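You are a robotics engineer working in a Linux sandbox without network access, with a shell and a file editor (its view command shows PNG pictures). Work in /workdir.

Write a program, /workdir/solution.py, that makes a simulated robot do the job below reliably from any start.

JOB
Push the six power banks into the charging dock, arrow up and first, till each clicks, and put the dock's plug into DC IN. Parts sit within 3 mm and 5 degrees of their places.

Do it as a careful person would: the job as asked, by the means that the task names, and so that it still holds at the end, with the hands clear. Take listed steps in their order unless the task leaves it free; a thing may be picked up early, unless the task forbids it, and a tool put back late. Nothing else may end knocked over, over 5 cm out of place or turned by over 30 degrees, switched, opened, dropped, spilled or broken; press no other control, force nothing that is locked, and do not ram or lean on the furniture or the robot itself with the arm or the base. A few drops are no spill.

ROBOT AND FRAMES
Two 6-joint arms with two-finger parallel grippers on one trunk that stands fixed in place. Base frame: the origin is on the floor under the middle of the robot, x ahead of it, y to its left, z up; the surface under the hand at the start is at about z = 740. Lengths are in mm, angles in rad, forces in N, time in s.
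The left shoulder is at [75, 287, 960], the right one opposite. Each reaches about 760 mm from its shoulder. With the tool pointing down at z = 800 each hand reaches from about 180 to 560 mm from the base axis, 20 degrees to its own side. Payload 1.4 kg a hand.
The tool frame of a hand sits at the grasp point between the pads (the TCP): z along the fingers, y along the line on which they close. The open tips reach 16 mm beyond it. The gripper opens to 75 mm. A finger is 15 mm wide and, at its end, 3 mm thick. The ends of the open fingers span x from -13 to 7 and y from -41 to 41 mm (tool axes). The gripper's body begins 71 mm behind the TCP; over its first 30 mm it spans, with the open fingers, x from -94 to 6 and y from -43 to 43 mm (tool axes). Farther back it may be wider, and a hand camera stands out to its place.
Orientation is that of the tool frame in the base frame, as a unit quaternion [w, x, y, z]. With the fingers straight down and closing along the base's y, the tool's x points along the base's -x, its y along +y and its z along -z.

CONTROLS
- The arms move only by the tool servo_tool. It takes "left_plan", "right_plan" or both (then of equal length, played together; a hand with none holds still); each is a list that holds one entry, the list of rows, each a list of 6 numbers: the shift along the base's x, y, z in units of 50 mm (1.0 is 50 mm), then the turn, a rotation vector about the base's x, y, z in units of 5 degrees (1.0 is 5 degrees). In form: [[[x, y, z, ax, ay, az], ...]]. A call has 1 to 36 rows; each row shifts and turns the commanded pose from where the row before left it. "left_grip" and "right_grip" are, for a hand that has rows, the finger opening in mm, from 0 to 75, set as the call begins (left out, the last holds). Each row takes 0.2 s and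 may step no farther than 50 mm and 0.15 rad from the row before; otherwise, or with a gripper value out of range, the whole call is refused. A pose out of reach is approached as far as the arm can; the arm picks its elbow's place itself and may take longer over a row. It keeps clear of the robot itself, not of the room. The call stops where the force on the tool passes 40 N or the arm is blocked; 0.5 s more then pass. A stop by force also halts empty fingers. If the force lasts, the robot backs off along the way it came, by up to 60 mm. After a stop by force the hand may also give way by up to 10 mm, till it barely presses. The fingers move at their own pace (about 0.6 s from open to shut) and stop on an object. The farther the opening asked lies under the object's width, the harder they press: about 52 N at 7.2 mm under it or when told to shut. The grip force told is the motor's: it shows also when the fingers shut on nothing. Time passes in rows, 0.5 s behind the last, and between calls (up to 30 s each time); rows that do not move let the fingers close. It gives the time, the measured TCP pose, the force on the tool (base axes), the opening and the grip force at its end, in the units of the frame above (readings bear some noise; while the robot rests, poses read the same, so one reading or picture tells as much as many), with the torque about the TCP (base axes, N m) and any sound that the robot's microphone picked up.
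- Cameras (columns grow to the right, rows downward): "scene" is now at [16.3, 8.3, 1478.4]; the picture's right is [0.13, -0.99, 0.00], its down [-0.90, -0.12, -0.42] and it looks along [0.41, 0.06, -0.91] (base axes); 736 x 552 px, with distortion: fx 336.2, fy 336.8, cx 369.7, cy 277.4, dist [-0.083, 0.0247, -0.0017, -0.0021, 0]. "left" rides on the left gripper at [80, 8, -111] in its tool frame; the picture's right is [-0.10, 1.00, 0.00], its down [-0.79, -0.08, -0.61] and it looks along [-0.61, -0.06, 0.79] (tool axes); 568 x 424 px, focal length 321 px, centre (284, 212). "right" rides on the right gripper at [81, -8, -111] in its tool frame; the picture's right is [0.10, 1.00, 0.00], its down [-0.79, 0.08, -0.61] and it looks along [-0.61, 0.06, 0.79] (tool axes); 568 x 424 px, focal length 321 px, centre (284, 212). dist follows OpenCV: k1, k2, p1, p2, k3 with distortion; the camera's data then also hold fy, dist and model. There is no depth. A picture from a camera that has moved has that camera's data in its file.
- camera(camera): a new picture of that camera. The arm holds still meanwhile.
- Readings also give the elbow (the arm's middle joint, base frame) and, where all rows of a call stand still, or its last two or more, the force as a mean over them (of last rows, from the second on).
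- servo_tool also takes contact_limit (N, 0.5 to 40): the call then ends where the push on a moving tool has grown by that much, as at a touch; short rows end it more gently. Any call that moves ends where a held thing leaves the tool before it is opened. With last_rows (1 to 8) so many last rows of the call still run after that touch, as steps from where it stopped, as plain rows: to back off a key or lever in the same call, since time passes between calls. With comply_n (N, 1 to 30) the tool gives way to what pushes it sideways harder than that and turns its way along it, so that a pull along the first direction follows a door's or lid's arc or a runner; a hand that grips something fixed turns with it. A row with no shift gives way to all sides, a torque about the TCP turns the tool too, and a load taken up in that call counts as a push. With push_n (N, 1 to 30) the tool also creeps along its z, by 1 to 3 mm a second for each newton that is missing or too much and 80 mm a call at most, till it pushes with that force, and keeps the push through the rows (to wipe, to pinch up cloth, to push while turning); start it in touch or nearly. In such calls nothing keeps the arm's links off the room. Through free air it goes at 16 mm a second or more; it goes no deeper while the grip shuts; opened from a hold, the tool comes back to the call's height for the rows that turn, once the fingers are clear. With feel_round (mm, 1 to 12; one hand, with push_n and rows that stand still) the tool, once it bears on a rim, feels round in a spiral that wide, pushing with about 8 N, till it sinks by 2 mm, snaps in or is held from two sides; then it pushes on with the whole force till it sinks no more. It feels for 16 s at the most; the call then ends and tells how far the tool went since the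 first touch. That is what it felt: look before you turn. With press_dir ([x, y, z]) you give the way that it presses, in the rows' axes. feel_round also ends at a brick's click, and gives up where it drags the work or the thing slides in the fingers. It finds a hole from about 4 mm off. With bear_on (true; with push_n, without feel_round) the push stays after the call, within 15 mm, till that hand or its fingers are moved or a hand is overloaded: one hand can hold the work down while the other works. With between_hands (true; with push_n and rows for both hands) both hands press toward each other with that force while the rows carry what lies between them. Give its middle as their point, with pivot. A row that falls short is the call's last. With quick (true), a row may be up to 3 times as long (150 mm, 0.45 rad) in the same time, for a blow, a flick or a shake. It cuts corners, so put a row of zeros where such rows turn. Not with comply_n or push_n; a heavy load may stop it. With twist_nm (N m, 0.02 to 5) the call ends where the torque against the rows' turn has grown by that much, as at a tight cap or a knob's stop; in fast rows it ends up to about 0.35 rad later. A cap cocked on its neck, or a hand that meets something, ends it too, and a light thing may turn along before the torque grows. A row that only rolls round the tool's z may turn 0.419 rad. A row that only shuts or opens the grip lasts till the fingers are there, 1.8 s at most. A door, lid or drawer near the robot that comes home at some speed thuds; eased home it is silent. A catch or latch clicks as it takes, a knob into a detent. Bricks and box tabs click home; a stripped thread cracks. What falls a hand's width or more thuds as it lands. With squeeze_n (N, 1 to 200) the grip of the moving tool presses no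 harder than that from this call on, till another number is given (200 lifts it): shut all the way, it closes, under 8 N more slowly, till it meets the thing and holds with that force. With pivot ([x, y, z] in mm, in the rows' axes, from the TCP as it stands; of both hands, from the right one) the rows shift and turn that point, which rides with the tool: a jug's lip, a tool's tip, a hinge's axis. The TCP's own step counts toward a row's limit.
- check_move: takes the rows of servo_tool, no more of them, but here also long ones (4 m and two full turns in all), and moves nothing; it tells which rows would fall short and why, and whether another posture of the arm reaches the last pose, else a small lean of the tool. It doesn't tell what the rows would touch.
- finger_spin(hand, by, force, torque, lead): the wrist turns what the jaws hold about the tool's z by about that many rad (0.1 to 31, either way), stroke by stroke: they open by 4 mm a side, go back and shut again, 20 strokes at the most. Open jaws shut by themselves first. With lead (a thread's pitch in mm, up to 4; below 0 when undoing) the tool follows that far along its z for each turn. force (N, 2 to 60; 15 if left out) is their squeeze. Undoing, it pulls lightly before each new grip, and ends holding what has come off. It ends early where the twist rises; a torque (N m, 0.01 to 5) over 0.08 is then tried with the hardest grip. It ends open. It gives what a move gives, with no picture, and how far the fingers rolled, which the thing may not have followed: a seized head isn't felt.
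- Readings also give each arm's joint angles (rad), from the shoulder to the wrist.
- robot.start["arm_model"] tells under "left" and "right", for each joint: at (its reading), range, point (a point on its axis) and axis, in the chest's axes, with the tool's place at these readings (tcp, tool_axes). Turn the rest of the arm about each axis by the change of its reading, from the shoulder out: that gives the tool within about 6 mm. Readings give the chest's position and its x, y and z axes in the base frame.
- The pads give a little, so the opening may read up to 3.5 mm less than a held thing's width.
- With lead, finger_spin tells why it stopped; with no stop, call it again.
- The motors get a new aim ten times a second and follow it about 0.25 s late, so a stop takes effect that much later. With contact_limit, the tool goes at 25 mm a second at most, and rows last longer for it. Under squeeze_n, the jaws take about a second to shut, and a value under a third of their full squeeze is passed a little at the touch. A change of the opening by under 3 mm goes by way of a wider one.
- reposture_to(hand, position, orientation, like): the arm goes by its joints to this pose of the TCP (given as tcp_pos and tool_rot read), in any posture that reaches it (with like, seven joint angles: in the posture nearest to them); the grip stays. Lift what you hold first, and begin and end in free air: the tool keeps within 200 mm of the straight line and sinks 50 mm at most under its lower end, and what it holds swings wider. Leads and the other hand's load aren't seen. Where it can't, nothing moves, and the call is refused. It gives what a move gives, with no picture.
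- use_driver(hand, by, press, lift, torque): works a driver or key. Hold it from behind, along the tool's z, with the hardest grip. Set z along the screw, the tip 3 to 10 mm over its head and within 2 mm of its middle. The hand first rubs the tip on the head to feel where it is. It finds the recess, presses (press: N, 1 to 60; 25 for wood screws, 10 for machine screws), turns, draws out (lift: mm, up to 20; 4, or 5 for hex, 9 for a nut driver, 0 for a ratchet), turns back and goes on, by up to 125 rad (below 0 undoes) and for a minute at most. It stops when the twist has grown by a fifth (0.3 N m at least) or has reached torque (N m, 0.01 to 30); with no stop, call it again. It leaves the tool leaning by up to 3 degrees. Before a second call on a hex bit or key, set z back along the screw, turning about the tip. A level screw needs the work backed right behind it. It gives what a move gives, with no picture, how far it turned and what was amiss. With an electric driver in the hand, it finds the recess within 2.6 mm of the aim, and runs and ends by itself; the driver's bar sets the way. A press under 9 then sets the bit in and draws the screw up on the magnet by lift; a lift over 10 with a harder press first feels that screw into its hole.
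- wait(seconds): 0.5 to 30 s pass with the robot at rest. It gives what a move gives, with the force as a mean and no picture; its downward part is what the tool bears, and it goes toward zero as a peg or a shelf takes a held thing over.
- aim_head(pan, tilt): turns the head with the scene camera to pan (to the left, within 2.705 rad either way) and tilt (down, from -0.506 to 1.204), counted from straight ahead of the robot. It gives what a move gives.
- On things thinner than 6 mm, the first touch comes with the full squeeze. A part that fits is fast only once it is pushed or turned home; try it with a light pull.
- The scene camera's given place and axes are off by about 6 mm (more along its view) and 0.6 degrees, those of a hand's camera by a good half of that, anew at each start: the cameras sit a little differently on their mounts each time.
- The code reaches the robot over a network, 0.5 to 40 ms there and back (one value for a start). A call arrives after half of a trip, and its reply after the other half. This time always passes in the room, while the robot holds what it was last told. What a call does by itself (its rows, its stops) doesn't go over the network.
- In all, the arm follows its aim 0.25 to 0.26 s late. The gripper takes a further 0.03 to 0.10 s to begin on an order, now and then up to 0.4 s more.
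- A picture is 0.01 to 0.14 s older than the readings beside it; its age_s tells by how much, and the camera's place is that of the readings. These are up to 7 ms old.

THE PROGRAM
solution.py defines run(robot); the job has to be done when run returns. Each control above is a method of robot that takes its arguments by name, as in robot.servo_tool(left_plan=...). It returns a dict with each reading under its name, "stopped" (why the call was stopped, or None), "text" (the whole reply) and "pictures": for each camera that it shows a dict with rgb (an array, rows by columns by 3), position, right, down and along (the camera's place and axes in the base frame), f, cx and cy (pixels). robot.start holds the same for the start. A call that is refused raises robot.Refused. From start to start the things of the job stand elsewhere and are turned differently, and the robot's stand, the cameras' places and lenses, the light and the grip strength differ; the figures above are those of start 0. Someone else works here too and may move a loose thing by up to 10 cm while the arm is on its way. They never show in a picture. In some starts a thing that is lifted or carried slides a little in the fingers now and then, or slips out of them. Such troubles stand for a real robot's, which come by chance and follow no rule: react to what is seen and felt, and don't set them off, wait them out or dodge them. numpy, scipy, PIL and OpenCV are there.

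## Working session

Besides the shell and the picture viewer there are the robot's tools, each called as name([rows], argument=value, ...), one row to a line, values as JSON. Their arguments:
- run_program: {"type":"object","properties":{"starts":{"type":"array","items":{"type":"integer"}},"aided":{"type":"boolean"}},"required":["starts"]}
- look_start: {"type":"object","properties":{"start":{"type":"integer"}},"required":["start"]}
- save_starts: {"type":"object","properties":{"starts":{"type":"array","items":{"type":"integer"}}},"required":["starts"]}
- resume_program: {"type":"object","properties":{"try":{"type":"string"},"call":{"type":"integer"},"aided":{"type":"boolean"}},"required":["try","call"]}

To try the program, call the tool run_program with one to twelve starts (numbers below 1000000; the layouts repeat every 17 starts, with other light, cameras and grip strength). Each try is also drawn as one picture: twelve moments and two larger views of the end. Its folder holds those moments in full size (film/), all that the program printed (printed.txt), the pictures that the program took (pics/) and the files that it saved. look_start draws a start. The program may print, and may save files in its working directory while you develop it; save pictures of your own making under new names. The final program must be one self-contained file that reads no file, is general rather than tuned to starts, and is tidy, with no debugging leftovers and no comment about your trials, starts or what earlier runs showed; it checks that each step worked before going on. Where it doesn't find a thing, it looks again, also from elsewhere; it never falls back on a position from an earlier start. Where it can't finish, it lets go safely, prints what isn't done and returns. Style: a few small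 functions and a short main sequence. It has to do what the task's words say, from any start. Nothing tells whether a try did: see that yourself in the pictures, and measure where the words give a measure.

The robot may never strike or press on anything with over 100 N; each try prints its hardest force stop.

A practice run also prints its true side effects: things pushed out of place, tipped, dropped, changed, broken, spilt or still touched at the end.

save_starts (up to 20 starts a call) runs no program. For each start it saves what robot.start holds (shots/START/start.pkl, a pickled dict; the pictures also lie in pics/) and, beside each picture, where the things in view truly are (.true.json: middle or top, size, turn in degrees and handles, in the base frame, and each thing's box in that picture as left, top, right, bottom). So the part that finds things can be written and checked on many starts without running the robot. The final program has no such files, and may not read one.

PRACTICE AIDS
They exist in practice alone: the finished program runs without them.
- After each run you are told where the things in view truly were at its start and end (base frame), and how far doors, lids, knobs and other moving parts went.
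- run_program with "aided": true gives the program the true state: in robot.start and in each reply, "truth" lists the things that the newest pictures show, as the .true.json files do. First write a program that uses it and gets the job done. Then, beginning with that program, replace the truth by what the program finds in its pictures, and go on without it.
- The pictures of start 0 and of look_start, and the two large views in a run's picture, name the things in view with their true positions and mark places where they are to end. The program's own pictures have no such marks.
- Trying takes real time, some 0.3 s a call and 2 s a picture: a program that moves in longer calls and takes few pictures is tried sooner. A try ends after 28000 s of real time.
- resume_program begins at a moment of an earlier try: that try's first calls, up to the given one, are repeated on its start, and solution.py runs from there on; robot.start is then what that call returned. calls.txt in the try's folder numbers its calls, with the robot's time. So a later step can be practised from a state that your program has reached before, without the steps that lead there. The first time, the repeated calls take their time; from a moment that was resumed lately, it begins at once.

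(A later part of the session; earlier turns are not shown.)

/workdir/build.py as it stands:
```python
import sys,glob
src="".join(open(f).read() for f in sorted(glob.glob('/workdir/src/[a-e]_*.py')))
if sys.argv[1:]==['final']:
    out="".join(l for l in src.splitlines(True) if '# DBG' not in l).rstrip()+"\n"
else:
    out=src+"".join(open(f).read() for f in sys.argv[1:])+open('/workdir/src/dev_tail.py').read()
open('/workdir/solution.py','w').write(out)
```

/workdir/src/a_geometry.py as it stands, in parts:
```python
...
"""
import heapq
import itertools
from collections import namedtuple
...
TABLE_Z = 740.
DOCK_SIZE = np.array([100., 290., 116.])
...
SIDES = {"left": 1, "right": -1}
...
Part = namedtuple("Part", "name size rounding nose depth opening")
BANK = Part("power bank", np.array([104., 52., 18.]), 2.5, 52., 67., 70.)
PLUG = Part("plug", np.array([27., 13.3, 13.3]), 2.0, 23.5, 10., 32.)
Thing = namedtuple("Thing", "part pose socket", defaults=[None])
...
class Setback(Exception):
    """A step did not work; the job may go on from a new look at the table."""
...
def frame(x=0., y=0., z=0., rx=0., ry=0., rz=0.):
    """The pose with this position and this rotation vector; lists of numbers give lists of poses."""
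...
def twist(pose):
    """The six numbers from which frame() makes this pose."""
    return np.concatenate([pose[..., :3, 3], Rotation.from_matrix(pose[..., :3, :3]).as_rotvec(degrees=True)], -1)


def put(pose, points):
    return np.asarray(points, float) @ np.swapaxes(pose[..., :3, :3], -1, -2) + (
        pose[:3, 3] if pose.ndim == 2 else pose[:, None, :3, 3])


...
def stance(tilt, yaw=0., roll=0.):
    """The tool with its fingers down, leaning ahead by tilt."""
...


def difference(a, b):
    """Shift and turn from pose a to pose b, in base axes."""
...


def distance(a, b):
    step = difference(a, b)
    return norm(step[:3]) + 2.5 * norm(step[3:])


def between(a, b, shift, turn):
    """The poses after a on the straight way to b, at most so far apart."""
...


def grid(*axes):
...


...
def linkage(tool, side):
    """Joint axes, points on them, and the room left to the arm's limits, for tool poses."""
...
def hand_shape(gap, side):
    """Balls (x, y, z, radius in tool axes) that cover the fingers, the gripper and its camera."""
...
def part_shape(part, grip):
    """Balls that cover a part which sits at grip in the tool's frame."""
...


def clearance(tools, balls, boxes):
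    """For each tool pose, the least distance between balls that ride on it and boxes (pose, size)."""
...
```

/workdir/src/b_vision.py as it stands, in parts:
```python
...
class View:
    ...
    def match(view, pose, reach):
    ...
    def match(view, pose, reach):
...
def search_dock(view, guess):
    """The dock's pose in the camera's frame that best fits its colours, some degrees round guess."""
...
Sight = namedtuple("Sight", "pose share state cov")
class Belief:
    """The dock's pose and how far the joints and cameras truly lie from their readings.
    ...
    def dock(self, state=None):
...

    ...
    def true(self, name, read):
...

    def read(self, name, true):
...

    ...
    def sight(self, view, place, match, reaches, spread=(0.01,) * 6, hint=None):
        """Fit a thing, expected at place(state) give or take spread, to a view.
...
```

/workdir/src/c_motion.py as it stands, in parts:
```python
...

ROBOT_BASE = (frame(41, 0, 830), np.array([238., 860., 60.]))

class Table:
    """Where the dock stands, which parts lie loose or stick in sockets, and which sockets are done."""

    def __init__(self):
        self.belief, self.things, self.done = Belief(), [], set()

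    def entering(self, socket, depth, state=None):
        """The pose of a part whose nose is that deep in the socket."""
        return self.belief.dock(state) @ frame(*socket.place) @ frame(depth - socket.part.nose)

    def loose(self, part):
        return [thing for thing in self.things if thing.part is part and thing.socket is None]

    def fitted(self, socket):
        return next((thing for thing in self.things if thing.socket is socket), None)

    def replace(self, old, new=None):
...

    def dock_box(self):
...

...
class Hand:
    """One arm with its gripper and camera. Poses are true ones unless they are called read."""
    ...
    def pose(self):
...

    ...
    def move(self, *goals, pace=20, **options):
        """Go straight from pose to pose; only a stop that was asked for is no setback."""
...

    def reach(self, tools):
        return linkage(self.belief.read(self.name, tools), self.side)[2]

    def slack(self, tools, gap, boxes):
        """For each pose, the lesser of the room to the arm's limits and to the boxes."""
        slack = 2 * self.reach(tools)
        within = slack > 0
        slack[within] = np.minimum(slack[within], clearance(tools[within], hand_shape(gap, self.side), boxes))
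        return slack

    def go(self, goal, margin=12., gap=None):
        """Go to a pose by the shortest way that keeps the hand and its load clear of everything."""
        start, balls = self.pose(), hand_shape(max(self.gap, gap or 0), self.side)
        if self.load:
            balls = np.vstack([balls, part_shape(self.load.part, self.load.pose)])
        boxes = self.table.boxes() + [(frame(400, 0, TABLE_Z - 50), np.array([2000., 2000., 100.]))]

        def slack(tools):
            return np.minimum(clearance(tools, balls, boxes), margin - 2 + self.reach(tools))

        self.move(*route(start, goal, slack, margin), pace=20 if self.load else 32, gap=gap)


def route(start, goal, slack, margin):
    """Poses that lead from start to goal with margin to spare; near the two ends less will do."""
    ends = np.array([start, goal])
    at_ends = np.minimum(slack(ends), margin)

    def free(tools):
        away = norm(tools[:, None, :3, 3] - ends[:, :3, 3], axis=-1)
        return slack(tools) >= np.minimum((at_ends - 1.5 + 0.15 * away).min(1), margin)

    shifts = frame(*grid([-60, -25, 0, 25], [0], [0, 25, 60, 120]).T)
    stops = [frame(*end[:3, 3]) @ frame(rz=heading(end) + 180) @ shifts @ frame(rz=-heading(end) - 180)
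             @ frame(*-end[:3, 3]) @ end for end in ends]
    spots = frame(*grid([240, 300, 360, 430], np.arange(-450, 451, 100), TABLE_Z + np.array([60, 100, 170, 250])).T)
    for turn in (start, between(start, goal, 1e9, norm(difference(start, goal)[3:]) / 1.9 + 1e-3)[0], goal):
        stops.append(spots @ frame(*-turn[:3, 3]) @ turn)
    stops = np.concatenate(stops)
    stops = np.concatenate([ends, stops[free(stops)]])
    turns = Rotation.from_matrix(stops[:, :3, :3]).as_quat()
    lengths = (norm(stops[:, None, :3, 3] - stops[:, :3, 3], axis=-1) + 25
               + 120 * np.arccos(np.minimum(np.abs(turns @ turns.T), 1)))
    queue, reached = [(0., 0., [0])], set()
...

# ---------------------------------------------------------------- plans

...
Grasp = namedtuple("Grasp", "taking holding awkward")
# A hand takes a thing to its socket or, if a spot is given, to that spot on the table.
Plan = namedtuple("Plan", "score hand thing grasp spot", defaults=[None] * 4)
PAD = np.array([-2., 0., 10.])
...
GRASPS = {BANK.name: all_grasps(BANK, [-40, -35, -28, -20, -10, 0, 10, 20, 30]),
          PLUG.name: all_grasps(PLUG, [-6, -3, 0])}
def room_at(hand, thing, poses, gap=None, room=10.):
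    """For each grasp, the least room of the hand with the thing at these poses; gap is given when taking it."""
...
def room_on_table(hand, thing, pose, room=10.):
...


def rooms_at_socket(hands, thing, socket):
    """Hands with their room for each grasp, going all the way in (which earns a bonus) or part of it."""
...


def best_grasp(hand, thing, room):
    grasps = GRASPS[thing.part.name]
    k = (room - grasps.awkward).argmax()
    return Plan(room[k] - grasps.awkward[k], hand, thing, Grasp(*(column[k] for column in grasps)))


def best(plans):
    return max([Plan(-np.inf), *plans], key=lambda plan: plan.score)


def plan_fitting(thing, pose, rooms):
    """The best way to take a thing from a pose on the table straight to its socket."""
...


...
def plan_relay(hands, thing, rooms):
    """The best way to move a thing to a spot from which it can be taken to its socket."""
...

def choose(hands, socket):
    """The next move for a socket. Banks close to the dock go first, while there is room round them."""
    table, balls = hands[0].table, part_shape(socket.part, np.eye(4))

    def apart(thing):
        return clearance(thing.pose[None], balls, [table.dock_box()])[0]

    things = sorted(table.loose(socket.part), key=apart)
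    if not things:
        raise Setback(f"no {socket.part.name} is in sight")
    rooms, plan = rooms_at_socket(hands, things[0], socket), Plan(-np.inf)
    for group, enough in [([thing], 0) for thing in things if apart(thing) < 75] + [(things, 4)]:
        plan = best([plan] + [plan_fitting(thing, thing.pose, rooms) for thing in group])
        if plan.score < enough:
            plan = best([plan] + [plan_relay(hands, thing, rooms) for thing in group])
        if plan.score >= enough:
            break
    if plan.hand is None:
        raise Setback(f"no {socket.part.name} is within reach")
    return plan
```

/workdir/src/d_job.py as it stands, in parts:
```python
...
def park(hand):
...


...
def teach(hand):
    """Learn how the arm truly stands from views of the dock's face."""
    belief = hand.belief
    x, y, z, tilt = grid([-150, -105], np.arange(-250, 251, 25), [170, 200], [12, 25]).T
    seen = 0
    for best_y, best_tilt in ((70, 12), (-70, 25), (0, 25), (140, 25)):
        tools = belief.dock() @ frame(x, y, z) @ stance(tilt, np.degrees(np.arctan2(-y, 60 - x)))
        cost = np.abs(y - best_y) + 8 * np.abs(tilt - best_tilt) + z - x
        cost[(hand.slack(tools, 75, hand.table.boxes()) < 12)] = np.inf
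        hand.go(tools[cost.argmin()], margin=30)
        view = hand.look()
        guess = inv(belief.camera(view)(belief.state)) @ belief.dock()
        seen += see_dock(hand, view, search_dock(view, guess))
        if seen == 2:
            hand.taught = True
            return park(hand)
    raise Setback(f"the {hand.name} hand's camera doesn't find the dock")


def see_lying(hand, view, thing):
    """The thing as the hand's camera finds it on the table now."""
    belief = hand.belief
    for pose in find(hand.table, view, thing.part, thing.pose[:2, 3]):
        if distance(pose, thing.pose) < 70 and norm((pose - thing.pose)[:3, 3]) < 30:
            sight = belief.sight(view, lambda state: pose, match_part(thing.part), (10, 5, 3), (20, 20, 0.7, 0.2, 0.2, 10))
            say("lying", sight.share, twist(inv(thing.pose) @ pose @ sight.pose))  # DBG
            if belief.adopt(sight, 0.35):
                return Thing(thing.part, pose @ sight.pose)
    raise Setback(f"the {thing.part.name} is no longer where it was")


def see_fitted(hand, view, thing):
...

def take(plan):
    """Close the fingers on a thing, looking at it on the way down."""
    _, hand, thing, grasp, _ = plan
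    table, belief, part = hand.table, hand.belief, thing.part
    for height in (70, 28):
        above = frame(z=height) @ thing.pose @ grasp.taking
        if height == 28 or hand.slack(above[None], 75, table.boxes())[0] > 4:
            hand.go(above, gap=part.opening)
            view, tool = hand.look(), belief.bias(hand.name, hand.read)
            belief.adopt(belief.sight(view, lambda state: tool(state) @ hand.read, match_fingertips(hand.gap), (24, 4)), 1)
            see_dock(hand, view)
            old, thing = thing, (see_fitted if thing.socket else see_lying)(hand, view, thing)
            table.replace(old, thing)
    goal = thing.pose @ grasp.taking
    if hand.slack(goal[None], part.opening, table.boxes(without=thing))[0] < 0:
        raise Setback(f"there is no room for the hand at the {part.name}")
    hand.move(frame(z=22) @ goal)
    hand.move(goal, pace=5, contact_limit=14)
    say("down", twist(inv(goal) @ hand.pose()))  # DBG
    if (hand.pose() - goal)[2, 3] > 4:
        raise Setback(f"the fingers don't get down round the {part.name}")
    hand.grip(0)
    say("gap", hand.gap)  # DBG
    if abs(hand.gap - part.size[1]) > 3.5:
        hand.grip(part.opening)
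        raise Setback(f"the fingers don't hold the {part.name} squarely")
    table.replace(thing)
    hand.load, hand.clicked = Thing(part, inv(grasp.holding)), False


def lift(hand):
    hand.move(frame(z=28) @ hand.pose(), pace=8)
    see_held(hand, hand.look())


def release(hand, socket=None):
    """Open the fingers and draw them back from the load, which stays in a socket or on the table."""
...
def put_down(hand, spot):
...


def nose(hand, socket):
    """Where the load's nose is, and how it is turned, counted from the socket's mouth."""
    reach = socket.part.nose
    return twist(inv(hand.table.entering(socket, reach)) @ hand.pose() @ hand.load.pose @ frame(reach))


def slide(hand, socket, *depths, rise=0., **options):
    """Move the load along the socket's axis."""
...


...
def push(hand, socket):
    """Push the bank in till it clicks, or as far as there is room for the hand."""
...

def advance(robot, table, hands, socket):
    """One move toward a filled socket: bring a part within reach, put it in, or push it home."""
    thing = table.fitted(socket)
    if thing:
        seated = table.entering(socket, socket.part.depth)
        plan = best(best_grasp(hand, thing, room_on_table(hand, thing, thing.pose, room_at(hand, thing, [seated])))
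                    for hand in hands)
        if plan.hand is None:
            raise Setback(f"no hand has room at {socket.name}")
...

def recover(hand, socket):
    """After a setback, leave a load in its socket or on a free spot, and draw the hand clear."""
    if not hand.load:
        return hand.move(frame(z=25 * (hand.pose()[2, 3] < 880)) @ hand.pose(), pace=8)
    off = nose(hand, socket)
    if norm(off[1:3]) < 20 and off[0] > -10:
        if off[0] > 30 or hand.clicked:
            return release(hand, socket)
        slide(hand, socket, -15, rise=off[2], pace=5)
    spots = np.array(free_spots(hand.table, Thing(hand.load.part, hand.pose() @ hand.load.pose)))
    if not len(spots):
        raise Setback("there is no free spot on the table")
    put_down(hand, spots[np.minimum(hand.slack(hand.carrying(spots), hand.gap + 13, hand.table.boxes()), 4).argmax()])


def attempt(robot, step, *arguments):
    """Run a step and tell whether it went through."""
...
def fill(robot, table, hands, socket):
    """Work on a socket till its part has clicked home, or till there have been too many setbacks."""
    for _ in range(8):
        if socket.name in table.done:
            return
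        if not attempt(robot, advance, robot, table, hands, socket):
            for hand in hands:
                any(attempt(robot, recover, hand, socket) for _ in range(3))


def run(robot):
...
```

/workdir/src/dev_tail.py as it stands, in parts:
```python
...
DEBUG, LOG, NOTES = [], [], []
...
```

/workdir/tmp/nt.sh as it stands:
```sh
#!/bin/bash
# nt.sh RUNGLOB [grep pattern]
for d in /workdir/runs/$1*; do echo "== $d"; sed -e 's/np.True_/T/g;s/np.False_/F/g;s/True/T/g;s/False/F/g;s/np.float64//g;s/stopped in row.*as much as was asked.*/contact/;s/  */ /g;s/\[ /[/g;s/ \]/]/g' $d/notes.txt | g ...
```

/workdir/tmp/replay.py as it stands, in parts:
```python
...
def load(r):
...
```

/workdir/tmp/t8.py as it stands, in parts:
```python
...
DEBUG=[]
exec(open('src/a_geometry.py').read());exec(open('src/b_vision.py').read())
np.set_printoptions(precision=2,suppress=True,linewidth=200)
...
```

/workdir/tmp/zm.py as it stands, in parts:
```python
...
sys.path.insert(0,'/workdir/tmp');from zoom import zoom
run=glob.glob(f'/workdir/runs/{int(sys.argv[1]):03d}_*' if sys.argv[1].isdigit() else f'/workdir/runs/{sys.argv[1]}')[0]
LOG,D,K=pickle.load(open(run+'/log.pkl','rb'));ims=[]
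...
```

```bash
cd /workdir && python - <<'E'
p='src/a_geometry.py';s=open(p).read()
s=s.replace("import heapq\n","")
s=s.replace('''def distance(a, b):
    step = difference(a, b)
    return norm(step[:3]) + 2.5 * norm(step[3:])
''','''def distance(a, b):
    step = twist(inv(a) @ b)
    return norm(step[..., :3], axis=-1) + 2.5 * norm(step[..., 3:], axis=-1)
''')
open(p,'w').write(s)
p='src/c_motion.py';s=open(p).read()
s=s.replace("ROBOT_BASE = (frame(41, 0, 830), np.array([238., 860., 60.]))","ROBOT_BASE = (frame(39, 0, 830), np.array([236., 860., 60.]))")
a=s.index('    def reach(self, tools):');b=s.index('# ---------------------------------------------------------------- plans')
s=s[:a]+'''    def slack(self, tools, gap, boxes):
        """For each pose, the least room to the arm's limits, the robot's base and the boxes."""
        reads, balls = self.belief.read(self.name, tools), hand_shape(gap, self.side)
        slack = 2 * linkage(reads, self.side)[2]
        for poses, obstacles in ((reads, [ROBOT_BASE]), (tools, boxes)):
            within = slack > 0
            slack[within] = np.minimum(slack[within], clearance(poses[within], balls, obstacles))
        return slack

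    def go(self, goal, margin=12., gap=None):
        """Go to a pose by a short way that keeps the hand and its load clear of everything."""
        balls = hand_shape(max(self.gap, gap or 0), self.side)
        if self.load:
            balls = np.vstack([balls, part_shape(self.load.part, self.load.pose)])
        boxes = self.table.boxes() + [(frame(400, 0, TABLE_Z - 50), np.array([2000., 2000., 100.]))]

        def slack(tools):
            reads = self.belief.read(self.name, tools)
            own = np.minimum(linkage(reads, self.side)[2], clearance(reads, balls, [ROBOT_BASE]))
            return np.minimum(clearance(tools, balls, boxes), margin - 3 + own)

        for share in (1, 0.7, 0.5):
            way = route(self.pose(), goal, slack, share * margin, (1 - share) * margin)
            if way:
                return self.move(*way, pace=share * (20 if self.load else 32), gap=gap)
        raise Setback("there is no free way")


def route(start, goal, slack, margin):
    """Poses that lead from start to goal with margin to spare, or None; near the two ends less will do.

    Two trees of straight ways grow from the ends toward random poses, and toward each other.
    """
    ends, random = np.array([start, goal]), np.random.default_rng()
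    at_ends, line = np.minimum(slack(ends), margin), [start, *between(start, goal, 20, 8)]

    def toward(a, b):
        tools = between(a, b, 12, 4)
        away = norm(tools[:, None, :3, 3] - ends[:, :3, 3], axis=-1)
        free = slack(tools) >= np.minimum((at_ends - 1.5 + 0.15 * away).min(1), margin)
        return list(tools[:np.append(free, False).argmin()]), free.all()

    def grow(tree, target):
        path = tree[distance(target, np.array([path[-1] for path in tree])).argmin()]
        steps, arrived = toward(path[-1], target)
        tree += [path + steps[:k] for k in range(len(steps), 0, -4)]
        return path + steps, arrived

    def straightened(path):
        corners = [0]
        while corners[-1] < len(path) - 1:
            reached = (k for k in range(len(path) - 1, corners[-1], -2) if toward(path[corners[-1]], path[k])[1])
            corners.append(next(reached, corners[-1] + 1))
        return [path[k] for k in corners]

    trees = [[start]], [[goal]]
    for k in range(300):
        near, step = line[random.integers(len(line))], random.normal(size=6) * min(12 * k, 40 + k / 2)
        target = frame(*near[:3, 3] + (step[0] / 2, step[1] / 2, abs(step[2])), *step[3:] * (0.05, 0.1, 0.6))
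        one, _ = grow(trees[k % 2], target @ frame(*-near[:3, 3]) @ near)
        other, met = grow(trees[1 - k % 2], one[-1])
        if met:
            back = straightened((one + other[-2::-1])[::1 if k % 2 else -1])[::-1]
            return straightened([start] + [p for a, b in zip(back, back[1:]) for p in between(a, b, 12, 4)])[1:]
    return None


'''+s[b:]
s=s.replace("route(self.pose(), goal, slack, share * margin, (1 - share) * margin)","route(self.pose(), goal, slack, share * margin)")
s=s.replace('''        for share in (1, 0.7, 0.5):
            way = route(self.pose(), goal, slack, share * margin)
            if way:
                return self.move(*way, pace=share * (20 if self.load else 32), gap=gap)
''','''        for margin, pace in ((margin, 20 if self.load else 32), (0.7 * margin, 14), (0.5 * margin, 10)):
            way = route(self.pose(), goal, slack, margin)
            if way:
                return self.move(*way, pace=pace, gap=gap)
''')
s=s.replace("self.belief, self.things, self.done = Belief(), [], set()","self.belief, self.things, self.done, self.tried = Belief(), [], set(), []")
s=s.replace('''def best_grasp(hand, thing, room):
    grasps = GRASPS[thing.part.name]
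    k = (room - grasps.awkward).argmax()
    return Plan(room[k] - grasps.awkward[k], hand, thing, Grasp(*(column[k] for column in grasps)))
''','''def best_grasp(hand, thing, room):
    """The roomiest and least awkward grasp; what was tried in vain on this thing counts against it."""
    grasps = GRASPS[thing.part.name]
    score = room - grasps.awkward
    for plan in hand.table.tried:
        if distance(plan.thing.pose, thing.pose) < 30:
            score -= 2 + (plan.hand is hand) * (1 + 4 * (distance(plan.grasp.taking, grasps.taking) < 15))
    k = score.argmax()
    return Plan(score[k], hand, thing, Grasp(*(column[k] for column in grasps)))
''')
open(p,'w').write(s)
p='src/d_job.py';s=open(p).read()
s=s.replace('''    take(plan)
    if not thing:''','''    table.tried.append(plan)
    take(plan)
    if not thing:''')
open(p,'w').write(s)
E
cat > tmp/sim.py <<'E'
# kinematic dry run of the whole program: python tmp/sim.py seed layouts...
import sys,glob,pickle,time,os
os.environ['OMP_NUM_THREADS']='1';os.environ['OPENBLAS_NUM_THREADS']='1'
exec("".join(open(f).read() for f in sorted(glob.glob('/workdir/src/[a-d]_*.py'))))
np.set_printoptions(precision=0,suppress=True,linewidth=200)
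L=pickle.load(open('/workdir/tmp/lay.pkl','rb'));DEBUG=[];OUT=[];ST={}
def say(*a):
    if a[0]=='SETBACK': OUT.append(f'!{a[1]}:{a[2]}')
_print=print
def print(*a,**k): pass
class R:
    Refused=type('Refused',(Exception,),{})
    start={f'{n}_{k}':v for n in SIDES for k,v in dict(tool_rot=[0,0,1,0],tcp_pos=[280,120*SIDES[n],1018],finger_gap=75).items()}
    def camera(s,**k): pass
def desc(p):
    g=p.grasp.taking@frame(*PAD);z=g[:3,2];return f"{p.hand.name[0]}{p.score:.0f}/a{g[0,3]:.0f}t{np.degrees(np.arctan2(abs(z[0]),-z[2])):.0f}"+('r' if abs(z[1])>.05 else '')+('B' if g[1,1]<0 else '')+('>' if p.spot is not None else '')+('+' if p.thing.socket else '')
def servo(self,reads,gap=None,touching=False,**o):
    ST['rows']+=len(reads);self.aim=self.read=reads[-1]
    if self.load: ST['high']=max(ST['high'],max((self.belief.true(self.name,r)@self.load.pose)[2,3] for r in reads)-749)
    if gap is not None: self.gap=gap if gap else ST['part'].size[1]
    return dict(stopped=None,left_ft_force=0,right_ft_force=0)
Hand.servo=servo;Hand.look=lambda s:None
def survey(robot,table,hands,part):
    for h in hands: park(h)
    if table.belief.first_dock is None:
        table.belief.first_dock=ST['D'];table.things=ST['things']
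        for n in SIDES: table.belief.state[Belief.OFFSET[n]]=rng.normal(size=6)*[.8,.8,.8,2.5,1.5,2.5]
def teach(h): h.taught=True
see_dock=lambda *a:True;see_held=lambda *a:True;see_lying=see_fitted=lambda h,v,t:t
Belief.sight=lambda *a,**k:Sight(np.eye(4),0,None,None)
_take=take
def take(p): OUT.append(desc(p));ST['part']=p.thing.part;_take(p)
def press(h,s,f): slide(h,s,s.part.depth);h.clicked=True
_route=route
def route(*a):
    t=time.time();w=_route(*a);ST['rt']+=time.time()-t;ST['nr']+=1
    if not w: OUT.append('~')
    else:
        p=[a[0]]+w;ST['detour']=max(ST['detour'],sum(distance(x,y) for x,y in zip(p,p[1:]))-distance(a[0],a[1]))
    return w
seed=int(sys.argv[1])
for k in (map(int,sys.argv[2:]) if sys.argv[2:] else L):
    l=L[k];rng=np.random.default_rng(seed*100+k);G=frame(*rng.normal(size=2)*7);OUT.clear();t0=time.time()
    ST.update(D=G@l['D'],things=[Thing(BANK,G@b) for b in l['B']]+[Thing(PLUG,G@l['plug']@frame(-5))],rows=0,rt=0,nr=0,high=0,detour=0)
    if seed>=100:
        for _ in range(2):
            j=rng.integers(6)
            for _ in range(200):
                a=rng.uniform(0,6.3);d=rng.uniform(30,100);q=frame(d*np.cos(a),d*np.sin(a))@ST['things'][j].pose@frame(rz=rng.normal()*15)
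                bx=[(t.pose,t.part.size) for i,t in enumerate(ST['things']) if i!=j]+[(ST['D']@frame(50,0,58),DOCK_SIZE)]
                if q[0,3]>215 and clearance(q[None],part_shape(BANK,np.eye(4)),bx)[0]>8: ST['things'][j]=Thing(BANK,q);break
    run(R())
    _print(k,f"{time.time()-t0:.0f}s rt{ST['rt']:.0f} rows{ST['rows']} hi{ST['high']:.0f} det{ST['detour']:.0f}",' '.join(OUT)[:400],flush=True)
E
(timeout 550 python tmp/sim.py 1 0 1 3 8 2 4 6 7 > tmp/s1.txt 2>&1 &  timeout 550 python tmp/sim.py 1 5 9 10 11 12 13 14 15 16 > tmp/s2.txt 2>&1; wait); cat tmp/s1.txt tmp/s2.txt
```

```text
0 29s rt12 rows996 hi174 det201 l3/a0t42r l8/a-35t42+ r7/a0t42 l8/a-35t42+ l4/a-10t32 l8/a-35t42+ l12/a-40t32 r6/a30t28> r12/a-40t32 !advance:no power bank is within reach !advance:no power bank is within reach !advance:no power bank is within reach !advance:no power bank is within reach !advance:no power bank is within reach !advance:no power bank is within reach !advance:no power bank is within reach !advance:no power bank is 
1 22s rt11 rows943 hi150 det231 l3/a-40t18rB> l11/a-35t42 l8/a-10t38 l8/a-35t42+ l11/a-35t42 l12/a-40t32 l8/a-10t21 l9/a-40t32+ l6/a-35t4 l9/a-40t32+ l2/a-6t42r
3 42s rt29 rows1120 hi129 det519 l6/a20t32> l9/a-10t38 l8/a-35t42+ r5/a0t42 l8/a-35t42+ l9/a-10t38 l8/a-35t42+ l12/a-40t32 l12/a-40t32 l6/a30t0> r12/a-40t32 r12/a-6t38
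8 26s rt15 rows1034 hi140 det360 l4/a-28t42r l8/a-28t38 l8/a-35t42+ r6/a-28t32r l8/a-35t42+ l12/a-40t32 l12/a-40t32 r6/a20t0> r11/a-40t24 r12/a-6t38
2 16s rt8 rows911 hi106 det233 l8/a-40t39r r11/a-35t42 r9/a-28t32 r8/a-35t42+ l12/a-40t32 r10/a-10t32 r9/a-40t32+ r6/a-10t35r r9/a-40t32+ r12/a-6t38
4 18s rt11 rows964 hi160 det393 l8/a-40t39r l9/a-28t32 l8/a-35t42+ r11/a-35t42 r12/a-40t32 l12/a-40t32 l6/a30t28> r11/a-40t28 r12/a-6t38
6 15s rt8 rows798 hi139 det302 l11/a-40t38 l11/a-35t42 r11/a-35t42 l12/a-40t32 l12/a-40t32 r11/a-40t28 r12/a-6t38
7 14s rt8 rows893 hi134 det252 l3/a0t42r l8/a-35t42+ r11/a-35t42 r9/a-28t32 r8/a-35t42+ l12/a-40t32 l12/a-40t32 r8/a-35t39r r12/a-6t38
5 43s rt29 rows1264 hi197 det389 l0/a-10t35r l8/a-35t42+ l7/a0t42 l8/a-35t42+ l4/a0t7B> r7/a0t42 r8/a-35t42+ r9/a-40t32r l6/a-28t42> r11/a-40t28 l5/a30t0> r8/a-10t24 r9/a-40t32+ r12/a-6t38
9 28s rt18 rows1161 hi142 det279 r9/a-10t38 l8/a-35t42+ l9/a-10t38 l8/a-35t42+ l9/a-10t38 l8/a-35t42+ l12/a-40t32 l9/a-10t24 l9/a-40t32+ r6/a30t0> r9/a-10t24 l9/a-40t32+ r12/a-6t38
10 20s rt12 rows881 hi164 det250 r11/a-40t38 l11/a-35t42 l11/a-35t42 l12/a-40t32 l9/a-10t28 l9/a-40t32+ l6/a-35t4 l9/a-40t32+ r12/a-6t38
11 20s rt10 rows950 hi138 det202 l11/a-35t42 r11/a-35t42 l11/a-35t42 l12/a-40t32 l12/a-40t32 l6/a30t18> r9/a-10t24 r9/a-40t32+ r12/a-6t38
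12 21s rt8 rows1056 hi108 det211 l11/a-40t38 r11/a-35t42 l11/a-35t42 l12/a-40t32 l6/a-10t4> l10/a-10t32 l9/a-40t32+ l6/a-10t4> r8/a-10t32 l9/a-40t32+ r12/a-6t38
13 11s rt6 rows906 hi97 det355 l11/a-35t42 l11/a-35t42 r11/a-35t42 l12/a-40t32 r12/a-40t32 l8/a-20t42 r9/a-40t32+ r12/a-6t38
14 17s rt10 rows935 hi129 det303 l11/a-40t38 l11/a-40t38 r11/a-35t42 l12/a-40t32 l10/a-10t32 l9/a-40t32+ r9/a-10t24 l9/a-40t32+ r12/a-6t38
15 18s rt11 rows873 hi162 det149 r11/a-40t38 l6/a-40t42r l9/a-28t32 l8/a-35t42+ l12/a-40t32 l12/a-40t32 l12/a-40t32 r12/a-6t38
16 18s rt11 rows953 hi149 det353 r11/a-35t42 l11/a-35t42 l11/a-35t42 l12/a-40t32 l12/a-40t32 l6/a20t32> l9/a-10t24 l9/a-40t32+ r12/a-6t38
```

```bash
cd /workdir && python - <<'E'
p='src/c_motion.py';s=open(p).read()
a=s.index('    def straightened(path):');b=s.index('    trees = [[start]], [[goal]]')
s=s[:a]+'''    def tightened(path):
        way, k = [path[0]], 0
        while k < len(path) - 1:
            k = next((j for j in range(len(path) - 1, k, -2) if toward(path[k], path[j])[1]), k + 1)
            way.append(path[k])
        for k in range(1, len(way) - 1):
            chord = between(way[k - 1], way[k + 1], 12, 4)
            nearer = between(way[k], chord[distance(way[k], chord).argmin()], 10, 6)[::-1]
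            way[k] = next((p for p in nearer if toward(way[k - 1], p)[1] and toward(p, way[k + 1])[1]), way[k])
        return way

'''+s[b:]
s=s.replace('''            back = straightened((one + other[-2::-1])[::1 if k % 2 else -1])[::-1]
            return straightened([start] + [p for a, b in zip(back, back[1:]) for p in between(a, b, 12, 4)])[1:]
''','''            back = tightened((one + other[-2::-1])[::1 if k % 2 else -1])[::-1]
            return tightened([start] + [p for a, b in zip(back, back[1:]) for p in between(a, b, 12, 4)])[1:]
''')
s=s.replace("(step[0] / 2, step[1] / 2, abs(step[2]))","(step[0] / 2, step[1] / 2, abs(step[2]) / 2)")
s=s.replace('''    trees = [[start]], [[goal]]
''','''    if toward(start, goal)[1]:
        return [goal]
    trees = [[start]], [[goal]]
''')
s=s.replace("min(12 * k, 40 + k / 2)","min(25 + 5 * k, 60 + k / 2)")
open(p,'w').write(s)
p='src/d_job.py';s=open(p).read()
s=s.replace("hand.move(frame(z=28) @ hand.pose(), pace=8)\n    see_held","hand.move(frame(z=34) @ hand.pose(), pace=8)\n    see_held")
open(p,'w').write(s)
s=open('tmp/sim.py').read()
s=s.replace("    _print(k,","    if 'reach' in ' '.join(OUT): _print([twist(t.pose)[[0,1,5]] for t in ST['tab'].things if not t.socket],twist(ST['D'])[[0,1,5]])\n    _print(k,")
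s=s.replace("        table.belief.first_dock=ST['D'];","        ST['tab']=table;table.belief.first_dock=ST['D'];")
s=s.replace("OUT.append(f'!{a[1]}:{a[2]}')","OUT.append(m) if (m:=f'!{a[1]}:{a[2]}') not in OUT[-1:] else 0")
open('tmp/sim.py','w').write(s)
E
(timeout 550 python tmp/sim.py 1 0 1 3 8 2 4  > tmp/s1.txt 2>&1 &  timeout 550 python tmp/sim.py 1 5 9 10 15 16 > tmp/s2.txt 2>&1; wait); cat tmp/s1.txt tmp/s2.txt | cut -c1-130
```

```text
[array([204., -13.,  77.])] [398. -49.  -0.]
0 34s rt17 rows1028 hi110 det517 l3/a0t42r l8/a-35t42+ r7/a0t42 l8/a-35t42+ l4/a-10t32 l8/a-35t42+ l12/a-40t32 r6/a30t28> r12/a-40
1 24s rt14 rows954 hi130 det352 l3/a-40t18rB> l11/a-35t42 l8/a-10t38 l8/a-35t42+ l11/a-35t42 l12/a-40t32 l8/a-10t21 l9/a-40t32+ l6
3 23s rt12 rows1121 hi111 det402 l6/a20t32> l9/a-10t38 l8/a-35t42+ r5/a0t42 l8/a-35t42+ l9/a-10t38 l8/a-35t42+ l12/a-40t32 l12/a-4
8 20s rt11 rows1045 hi137 det410 l4/a-28t42r l8/a-28t38 l8/a-35t42+ r6/a-28t32r l8/a-35t42+ l12/a-40t32 l12/a-40t32 r6/a20t0> r11/
2 13s rt8 rows919 hi103 det126 l8/a-40t39r r11/a-35t42 r9/a-28t32 r8/a-35t42+ l12/a-40t32 r10/a-10t32 r9/a-40t32+ r6/a-10t35r r9/a
4 18s rt12 rows967 hi112 det399 l8/a-40t39r l9/a-28t32 l8/a-35t42+ r11/a-35t42 r12/a-40t32 l12/a-40t32 l6/a30t28> r11/a-40t28 r12/
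5 39s rt22 rows1285 hi107 det406 l0/a-10t35r l8/a-35t42+ l7/a0t42 l8/a-35t42+ l4/a0t7B> r7/a0t42 r8/a-35t42+ r9/a-40t32r l6/a-28t4
9 24s rt14 rows1181 hi132 det494 r9/a-10t38 l8/a-35t42+ l9/a-10t38 l8/a-35t42+ l9/a-10t38 l8/a-35t42+ l12/a-40t32 l9/a-10t24 l9/a-
10 15s rt9 rows888 hi123 det345 r11/a-40t38 l11/a-35t42 l11/a-35t42 l12/a-40t32 l9/a-10t28 l9/a-40t32+ l6/a-35t4 l9/a-40t32+ r12/a
15 17s rt11 rows880 hi146 det249 r11/a-40t38 l6/a-40t42r l9/a-28t32 l8/a-35t42+ l12/a-40t32 l12/a-40t32 l12/a-40t32 r12/a-6t38
16 15s rt9 rows953 hi125 det344 r11/a-35t42 l11/a-35t42 l11/a-35t42 l12/a-40t32 l12/a-40t32 l6/a20t32> l9/a-10t24 l9/a-40t32+ r12/
```

```bash
cd /workdir && python - <<'E'
p='src/a_geometry.py';s=open(p).read()
s=s.replace('2.5, 52., 67., 70.)','2.5, 52., 67., 63.)')
open(p,'w').write(s)
p='src/c_motion.py';s=open(p).read()
s=s.replace('''    """Where the dock stands, which parts lie loose or stick in sockets, and which sockets are done."""

    def __init__(self):
        self.belief, self.things, self.done, self.tried = Belief(), [], set(), []
''','''    """Where the dock stands, which parts lie loose or stick in sockets, and which sockets are done."""

    def __init__(self):
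        self.belief, self.things, self.done = Belief(), [], set()
        self.tried = []  # plans that came to nothing for the socket in hand
        self.askew = []  # poses at which a part was seen that does not lie flat
''')
s=s.replace('''    """The roomiest and least awkward grasp; what was tried in vain on this thing counts against it."""''','''    """The roomiest and least awkward grasp; what was tried in vain counts against it."""''')
s=s.replace('''        if distance(plan.thing.pose, thing.pose) < 30:
            score -= 2 + (plan.hand is hand) * (1 + 4 * (distance(plan.grasp.taking, grasps.taking) < 15))
''','''        alike = distance(plan.grasp.taking, grasps.taking) < 15
        score -= 2 * (distance(plan.thing.pose, thing.pose) < 30) + (plan.hand is hand) * (0.5 + alike)
''')
s=s.replace('''# A hand takes a thing to its socket or, if a spot is given, to that spot on the table.
''','''# A hand takes a thing to its socket or, if a spot is given, to that spot; with no holding pose it drags it there.
''')
a=s.index('def choose(')
s=s[:a]+'''def plan_drag(hands, thing):
    """The best way to drag a thing into the open with the shut fingers on its top."""
    table, balls = hands[0].table, part_shape(thing.part, np.eye(4))
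    boxes = table.boxes(without=thing)
    hemmed = boxes + [(frame(z=-70) @ ROBOT_BASE[0], ROBOT_BASE[1])]
    tilt, yaw, roll = grid([0, 20, 35], np.arange(0, 360, 20), [0, -20, 20]).T
    tools = frame(z=thing.part.size[2] / 2) @ stance(tilt, yaw, roll) @ frame(z=-16)
    middle, plans = put(table.belief.dock(), [-120, 0, 0]), []
    for angle in np.radians(np.arange(0, 360, 22.5)):
        way = frame(*np.outer([np.cos(angle), np.sin(angle)], np.arange(0, 51, 10))) @ thing.pose
        free = clearance(way, balls, hemmed)
        gain = min(free[-1], 40) + 5 * min(free.min() - min(free[0], 5), 0) - 0.2 * norm(way[-1, :3, 3] - middle)
        for hand in hands:
            room = np.min([hand.slack(pose @ tools, 0, boxes) for pose in (frame(z=45) @ way[0], way[0], way[-1])], axis=0)
            score = np.where(room > 4, gain + np.minimum(room, 15) - 0.1 * (tilt + np.abs(roll)), -np.inf)
            plans.append(Plan(score.max(), hand, thing, Grasp(tools[score.argmax()], None, 0), way[-1]))
    return best(plans)


def choose(hands, socket):
    """The next move for a socket. Banks close to the dock go first, while there is room round them."""
    table, balls = hands[0].table, part_shape(socket.part, np.eye(4))

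    def apart(thing):
        return clearance(thing.pose[None], balls, [table.dock_box()])[0]

    things = sorted(table.loose(socket.part), key=apart)
    if not things:
        raise Setback(f"no {socket.part.name} is in sight")
    plan = best(plan_drag(hands, thing) for thing in things
                if any(distance(pose, thing.pose) < 30 for pose in table.askew))
    table.askew = []
    if plan.hand:
        return plan
    rooms = rooms_at_socket(hands, things[0], socket)
    for group, enough in [([thing], 0) for thing in things if apart(thing) < 75] + [(things, 4)]:
        plan = best([plan] + [plan_fitting(thing, thing.pose, rooms) for thing in group])
        if plan.score < enough:
            plan = best([plan] + [plan_relay(hands, thing, rooms) for thing in group])
        if plan.score >= enough:
            break
    if plan.score < -1:
        plan = max(plan, best(plan_drag(hands, thing) for thing in things), key=lambda plan: plan.hand and plan.grasp.holding is None or False)
    if plan.hand is None:
        raise Setback(f"no {socket.part.name} is within reach")
    return plan


'''
s=s.replace('''        plan = max(plan, best(plan_drag(hands, thing) for thing in things), key=lambda plan: plan.hand and plan.grasp.holding is None or False)
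''','''        plan = next((drag for drag in (plan_drag(hands, thing) for thing in things) if drag.hand), plan)
''')
open(p,'w').write(s)
p='src/d_job.py';s=open(p).read()
s=s.replace('''        seen += see_dock(hand, view, search_dock(view, guess))
        if seen == 2:
            hand.taught = True
            return park(hand)
    raise Setback(f"the {hand.name} hand's camera doesn't find the dock")
''','''        seen += (seen > 0 and see_dock(hand, view)) or see_dock(hand, view, search_dock(view, guess))
        if seen == 2:
            break
    hand.taught = seen > 0
    park(hand)
    if not hand.taught:
        raise Setback(f"the {hand.name} hand's camera doesn't find the dock")
''')
s=s.replace('''                return Thing(thing.part, pose @ sight.pose)
    raise''','''                return Thing(thing.part, pose @ sight.pose)
            hand.table.askew.append(thing.pose)
            raise Setback(f"the {thing.part.name} does not lie flat")
    raise''')
s=s.replace('''def nose(hand, socket):''','''def drag(plan):
    _, hand, thing, grasp, spot = plan
    touch = thing.pose @ grasp.taking
    hand.go(frame(z=45) @ touch, gap=0)
    hand.move(frame(z=-5) @ touch, pace=5, contact_limit=8)
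    say("touch", twist(inv(thing.pose) @ hand.pose() @ frame(z=16)))  # DBG
    reply = hand.move(frame(*(spot - thing.pose)[:3, 3]) @ hand.pose(), pace=4, push_n=6)
    say("dragged", twist(inv(spot) @ hand.pose() @ frame(z=16)), reply[hand.name + "_ft_force"])  # DBG
    hand.move(frame(z=35) @ hand.pose(), pace=10)


def nose(hand, socket):''')
a=s.index('def advance(');b=s.index('def recover(')
s=s[:a]+'''def next_plan(robot, hands, socket):
    """The next move toward a filled socket, with the other hand out of the way."""
    table = hands[0].table
    thing = table.fitted(socket)
    if not thing:
        survey(robot, table, hands, socket.part)
        return choose(hands, socket)
    seated = table.entering(socket, socket.part.depth)
    plan = best(best_grasp(hand, thing, room_on_table(hand, thing, thing.pose, room_at(hand, thing, [seated])))
                for hand in hands)
    if plan.hand is None:
        raise Setback(f"no hand has room at {socket.name}")
    for hand in hands:
        if hand is not plan.hand:
            park(hand)
    return plan


def carry_out(plan, socket):
    hand = plan.hand
    if plan.grasp.holding is None:
        return drag(plan)
    take(plan)
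    if not plan.thing.socket:
        lift(hand)
        if plan.spot is not None:
            return put_down(hand, plan.spot)
        (enter if socket.part is BANK else plug_in)(hand, socket)
    if socket.part is BANK:
        push(hand, socket)
    release(hand, socket)


def advance(robot, hands, socket):
    """One move: bring a part within reach, put it into the socket, or push it home."""
    plan, tried = next_plan(robot, hands, socket), hands[0].table.tried
    say("PLAN", socket.name, plan.hand.name, plan.score, twist(plan.thing.pose)[[0, 1, 5]].round(), "drag" if plan.grasp.holding is None else "grasp", twist(plan.grasp.taking @ frame(*PAD) @ inv(stance(0))).round(), plan.spot is not None and twist(plan.spot)[[0, 1, 5]].round())  # DBG
    tried.append(plan)
    carry_out(plan, socket)
    tried.pop()


'''+s[b:]
s=s.replace('''    for _ in range(8):
        if socket.name in table.done:
            return
        if not attempt(robot, advance, robot, table, hands, socket):
''','''    table.tried, setbacks = [], 0
    for _ in range(14):
        if socket.name in table.done or setbacks == 7:
            return
        if not attempt(robot, advance, robot, hands, socket):
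            setbacks += 1
''')
open(p,'w').write(s)
s=open('tmp/sim.py').read()
s=s.replace("def press(h,s,f)","""_drag=drag
def drag(p): OUT.append('DRAG'+p.hand.name[0]+str(twist(p.spot)[[0,1]]));ST['part']=p.thing.part;_drag(p);p.hand.table.replace(p.thing,Thing(p.thing.part,p.spot))
def press(h,s,f)""")
open('tmp/sim.py','w').write(s)
E
(timeout 550 python tmp/sim.py 1 0 > tmp/s1.txt 2>&1;timeout 500 python tmp/sim.py 100 0 1 3 8 2 4 >> tmp/s1.txt 2>&1 ) &  timeout 550 python tmp/sim.py 100 5 9 10 11 12 13 14 15 16 > tmp/s2.txt 2>&1; wait; cat tmp/s1.txt tmp/s2.txt | cut -c1-260; tmp/nt.sh 017_start20 . 150 | awk '/PLAN slot 2 right/{c++} c>=1' | sed -n '6,24p' | cut -c1-120
```

```text
0 26s rt12 rows1136 hi117 det261 l3/a0t42r l8/a-35t42+ r7/a0t42 l8/a-35t42+ l4/a-10t32 l8/a-35t42+ l12/a-40t32 r6/a30t28> r12/a-40t32 DRAGr[250. -32.] r12/a-40t32 r12/a-6t38
0 35s rt24 rows1118 hi109 det424 l6/a-10t39r l8/a-35t42+ l9/a-10t38 l8/a-35t42+ l9/a-10t38 l8/a-35t42+ l12/a-40t32 r6/a-40t0 l9/a-40t32+ l3/a10t32rB> l12/a-40t32 r12/a-6t38
1 19s rt12 rows955 hi111 det294 l3/a0t7rB> l11/a-35t42 l9/a-10t38 l8/a-35t42+ l11/a-35t42 l12/a-40t32 l9/a-10t24 l9/a-40t32+ l6/a-35t4 l9/a-40t32+ l9/a-3t42r
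3 23s rt10 rows1254 hi81 det523 r9/a-10t38 l8/a-35t42+ l9/a-10t38 l8/a-35t42+ l9/a-10t38 l8/a-35t42+ l12/a-40t32 l6/a30t24> l9/a-10t28 l9/a-40t32+ l5/a30t0> r9/a-10t28 l9/a-40t32+ r12/a-6t38
8 30s rt16 rows1250 hi132 det480 l2/a30t42rB> l2/a-20t42r l8/a-35t42+ l5/a-20t42 l8/a-35t42+ l9/a-20t35 l8/a-35t42+ l12/a-40t32 r10/a-10t32 l9/a-40t32+ r5/a30t0> l10/a-10t32 l9/a-40t32+ r12/a-6t38
2 11s rt6 rows913 hi89 det239 l8/a-40t39r r11/a-35t42 r11/a-40t38 l12/a-40t32 l9/a-10t38 r9/a-40t32+ r7/a-28t7 r9/a-40t32+ r12/a-6t38
4 15s rt8 rows985 hi88 det145 l8/a-40t39r l11/a-35t42 r11/a-35t42 l12/a-40t32 r9/a-10t28 r9/a-40t32+ r6/a30t32> r9/a-10t28 r9/a-40t32+ r12/a-6t38
5 24s rt14 rows1415 hi101 det393 l1/a0t42r l8/a-35t42+ r2/a10t4B> r5/a0t42 l8/a-35t42+ r5/a0t42 l8/a-35t42+ r9/a-40t32r r2/a30t0> r6/a-35t4 l9/a-40t32+ l1/a0t0B> r6/a-10t18 r9/a-40t32+ r12/a-6t38
9 21s rt11 rows1150 hi88 det447 r3/a0t38 l8/a-35t42+ l7/a-10t35 l8/a-35t42+ l7/a-10t35 l8/a-35t42+ l12/a-40t32 l7/a-10t21 l9/a-40t32+ l2/a30t0r> r7/a-28t7 l9/a-40t32+ r12/a-6t38
10 21s rt12 rows853 hi115 det580 l11/a-35t42 r11/a-35t42 l11/a-35t42 l12/a-40t32 l12/a-40t32 l10/a-10t32 l9/a-40t32+ r12/a-6t38
11 20s rt11 rows966 hi128 det348 r8/a-40t39r l11/a-35t42 l11/a-35t42 l12/a-40t32 l11/a-40t28 l6/a30t18> r9/a-10t28 r9/a-40t32+ r12/a-6t38
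12 12s rt4 rows987 hi104 det297 l11/a-40t38 r11/a-35t42 l11/a-35t42 l12/a-40t32 r7/a-28t7 l9/a-40t32+ l6/a30t32> l9/a-10t24 l9/a-40t32+ r12/a-6t38
13 13s rt7 rows909 hi136 det216 l11/a-35t42 l11/a-35t42 l11/a-35t42 r12/a-40t32 l12/a-40t32 l8/a-20t42 r9/a-40t32+ r12/a-6t38
14 18s rt11 rows953 hi112 det283 l11/a-35t42 l11/a-35t42 r11/a-35t42 l12/a-40t32 l10/a-10t32 l9/a-40t32+ r5/a-28t4 l9/a-40t32+ r12/a-6t38
15 17s rt12 rows862 hi116 det253 r11/a-40t38 r8/a-40t39r l9/a-40t35 l12/a-40t32 l12/a-40t32 l12/a-40t32 r12/a-6t38
16 12s rt5 rows915 hi87 det165 l11/a-35t42 r11/a-35t42 l11/a-35t42 l12/a-40t32 l12/a-40t32 l6/a20t32> l9/a-10t28 l9/a-40t32+ r12/a-6t38
[117] held 0.66 0 [-1.83 -1.22 -0.82 -0.44 0.3 0.36]
[119] held 0.64 0 [0.89 0.62 -0.94 -0.09 0.19 -0.19]
[119] align T [-10.27 -1.71 2.64 -0.66 -0.75 0.27]
[120] slide (-14, -4) [-6.42 0.29 -0.55 0.19 0.69 -0.49] [-0.1, 0.3, -2.0]
[121] held 0.62 0 [0.11 0.11 -0.06 0.31 -0.13 0.12]
[121] align T [-6.68 1.95 -0.67 0.65 0.62 -0.2]
[122] slide (-14, -4) [-4.39 -1.78 0.62 0.06 0. -0.15] [-2.0, 0.0, -0.8]
[123] slide (-14, -4) [-3.05 1.83 1.46 0.14 -0.2 -0.11] [-1.9, -0.7, -0.6]
[124] slide (-14, -4) [-3. -0.74 1.38 -0.27 -0.09 -0.11] [-0.4, -0.8, -0.4]
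[125] held 0.65 0 [-0.03 0.09 0.25 -0.15 0.02 0.07]
[125] align T [-3.59 -0.07 1.24 -0.34 0.02 0.07]
[126] STOP contact
[126] slide (16,) [1.93 -1.46 -3.33 -0.69 1.82 0.41] [1.3, 1.1, 2.1]
[127] STOP contact
[127] slide (16,) [2.1 -1.35 -3.29 -0.65 2.51 0.57] [-1.3, 0.0, 1.5]
[128] slide (-12,) [-12.39 -0.35 -2.03 -0.26 0.46 0.1] [2.1, 0.8, -2.5]
[129] held 0.63 0 [0.04 -0.39 -0.28 -0.01 -0.77 -0.11]
[129] align T [-11.32 -2.36 -1.51 -0.23 -0.44 -0.31]
[130] slide (-14, -4) [-5.02 -0.86 2.16 0.05 -0.34 -0.25] [-1.6, -0.8, -1.3]
```

```bash
cd /workdir && python build.py && cat > tmp/sum.py <<'E'
# python tmp/sum.py RUNNO : one compact line of events per start
import sys,glob,re
for d in sorted(glob.glob(f'/workdir/runs/{int(sys.argv[1]):03d}_*')):
    out=[];n={}
    for l in open(d+'/notes.txt'):
        m=re.match(r'\[(\d+)\] (\w+) ?(.*)',l)
        if not m: out.append(l.strip()[:80]);continue
        c,k,r=m.groups()
        if k=='PLAN':
            w=r.replace('slot ','').replace('DC IN','P').split();out.append(f"| {w[0]}{w[1][0]}@{c}"+('D' if 'drag' in r else '' if r.endswith('False') else '>'))
        elif k=='SETBACK': out.append(f'!{c}:'+r.replace('advance ','').replace('the power bank ','')[:45])
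        elif k=='HEARD': out.append('*' if r=='snap' else f'<{r[:25]}>')
        elif k=='STOP': out.append('c' if 'as much as' in r else 'SLIP' if 'left the tool' in r else f'STOP{c}:'+r[28:60])
        elif k=='press': out.append('p')
        elif k=='align': out.append('a' if 'True' in r else 'A?')
        elif k=='held' and float(r.split()[0])<.36: out.append('h')
        elif k=='Traceback': out.append('TRACEBACK')
    print(d.split('/')[-1],re.sub(r'(?<=\b[aph*c]) (?=[aph*c]( |$))','',' '.join(out)).replace(' |','|')[:900])
E
python tmp/sum.py 17 | grep start23
```

```text
017_start23 | 1l@16 !20:is no longer where it was| 1l@25 aa* p| 2l@46 aa* p| 3r@68 aap* p| 4l@90 aa* p| 5l@111 SLIP !121:is not between the fingers| 5l@126 aap* p| 6l@149 aa| 6l@167 * p| Pr@181 aaa* pp
```

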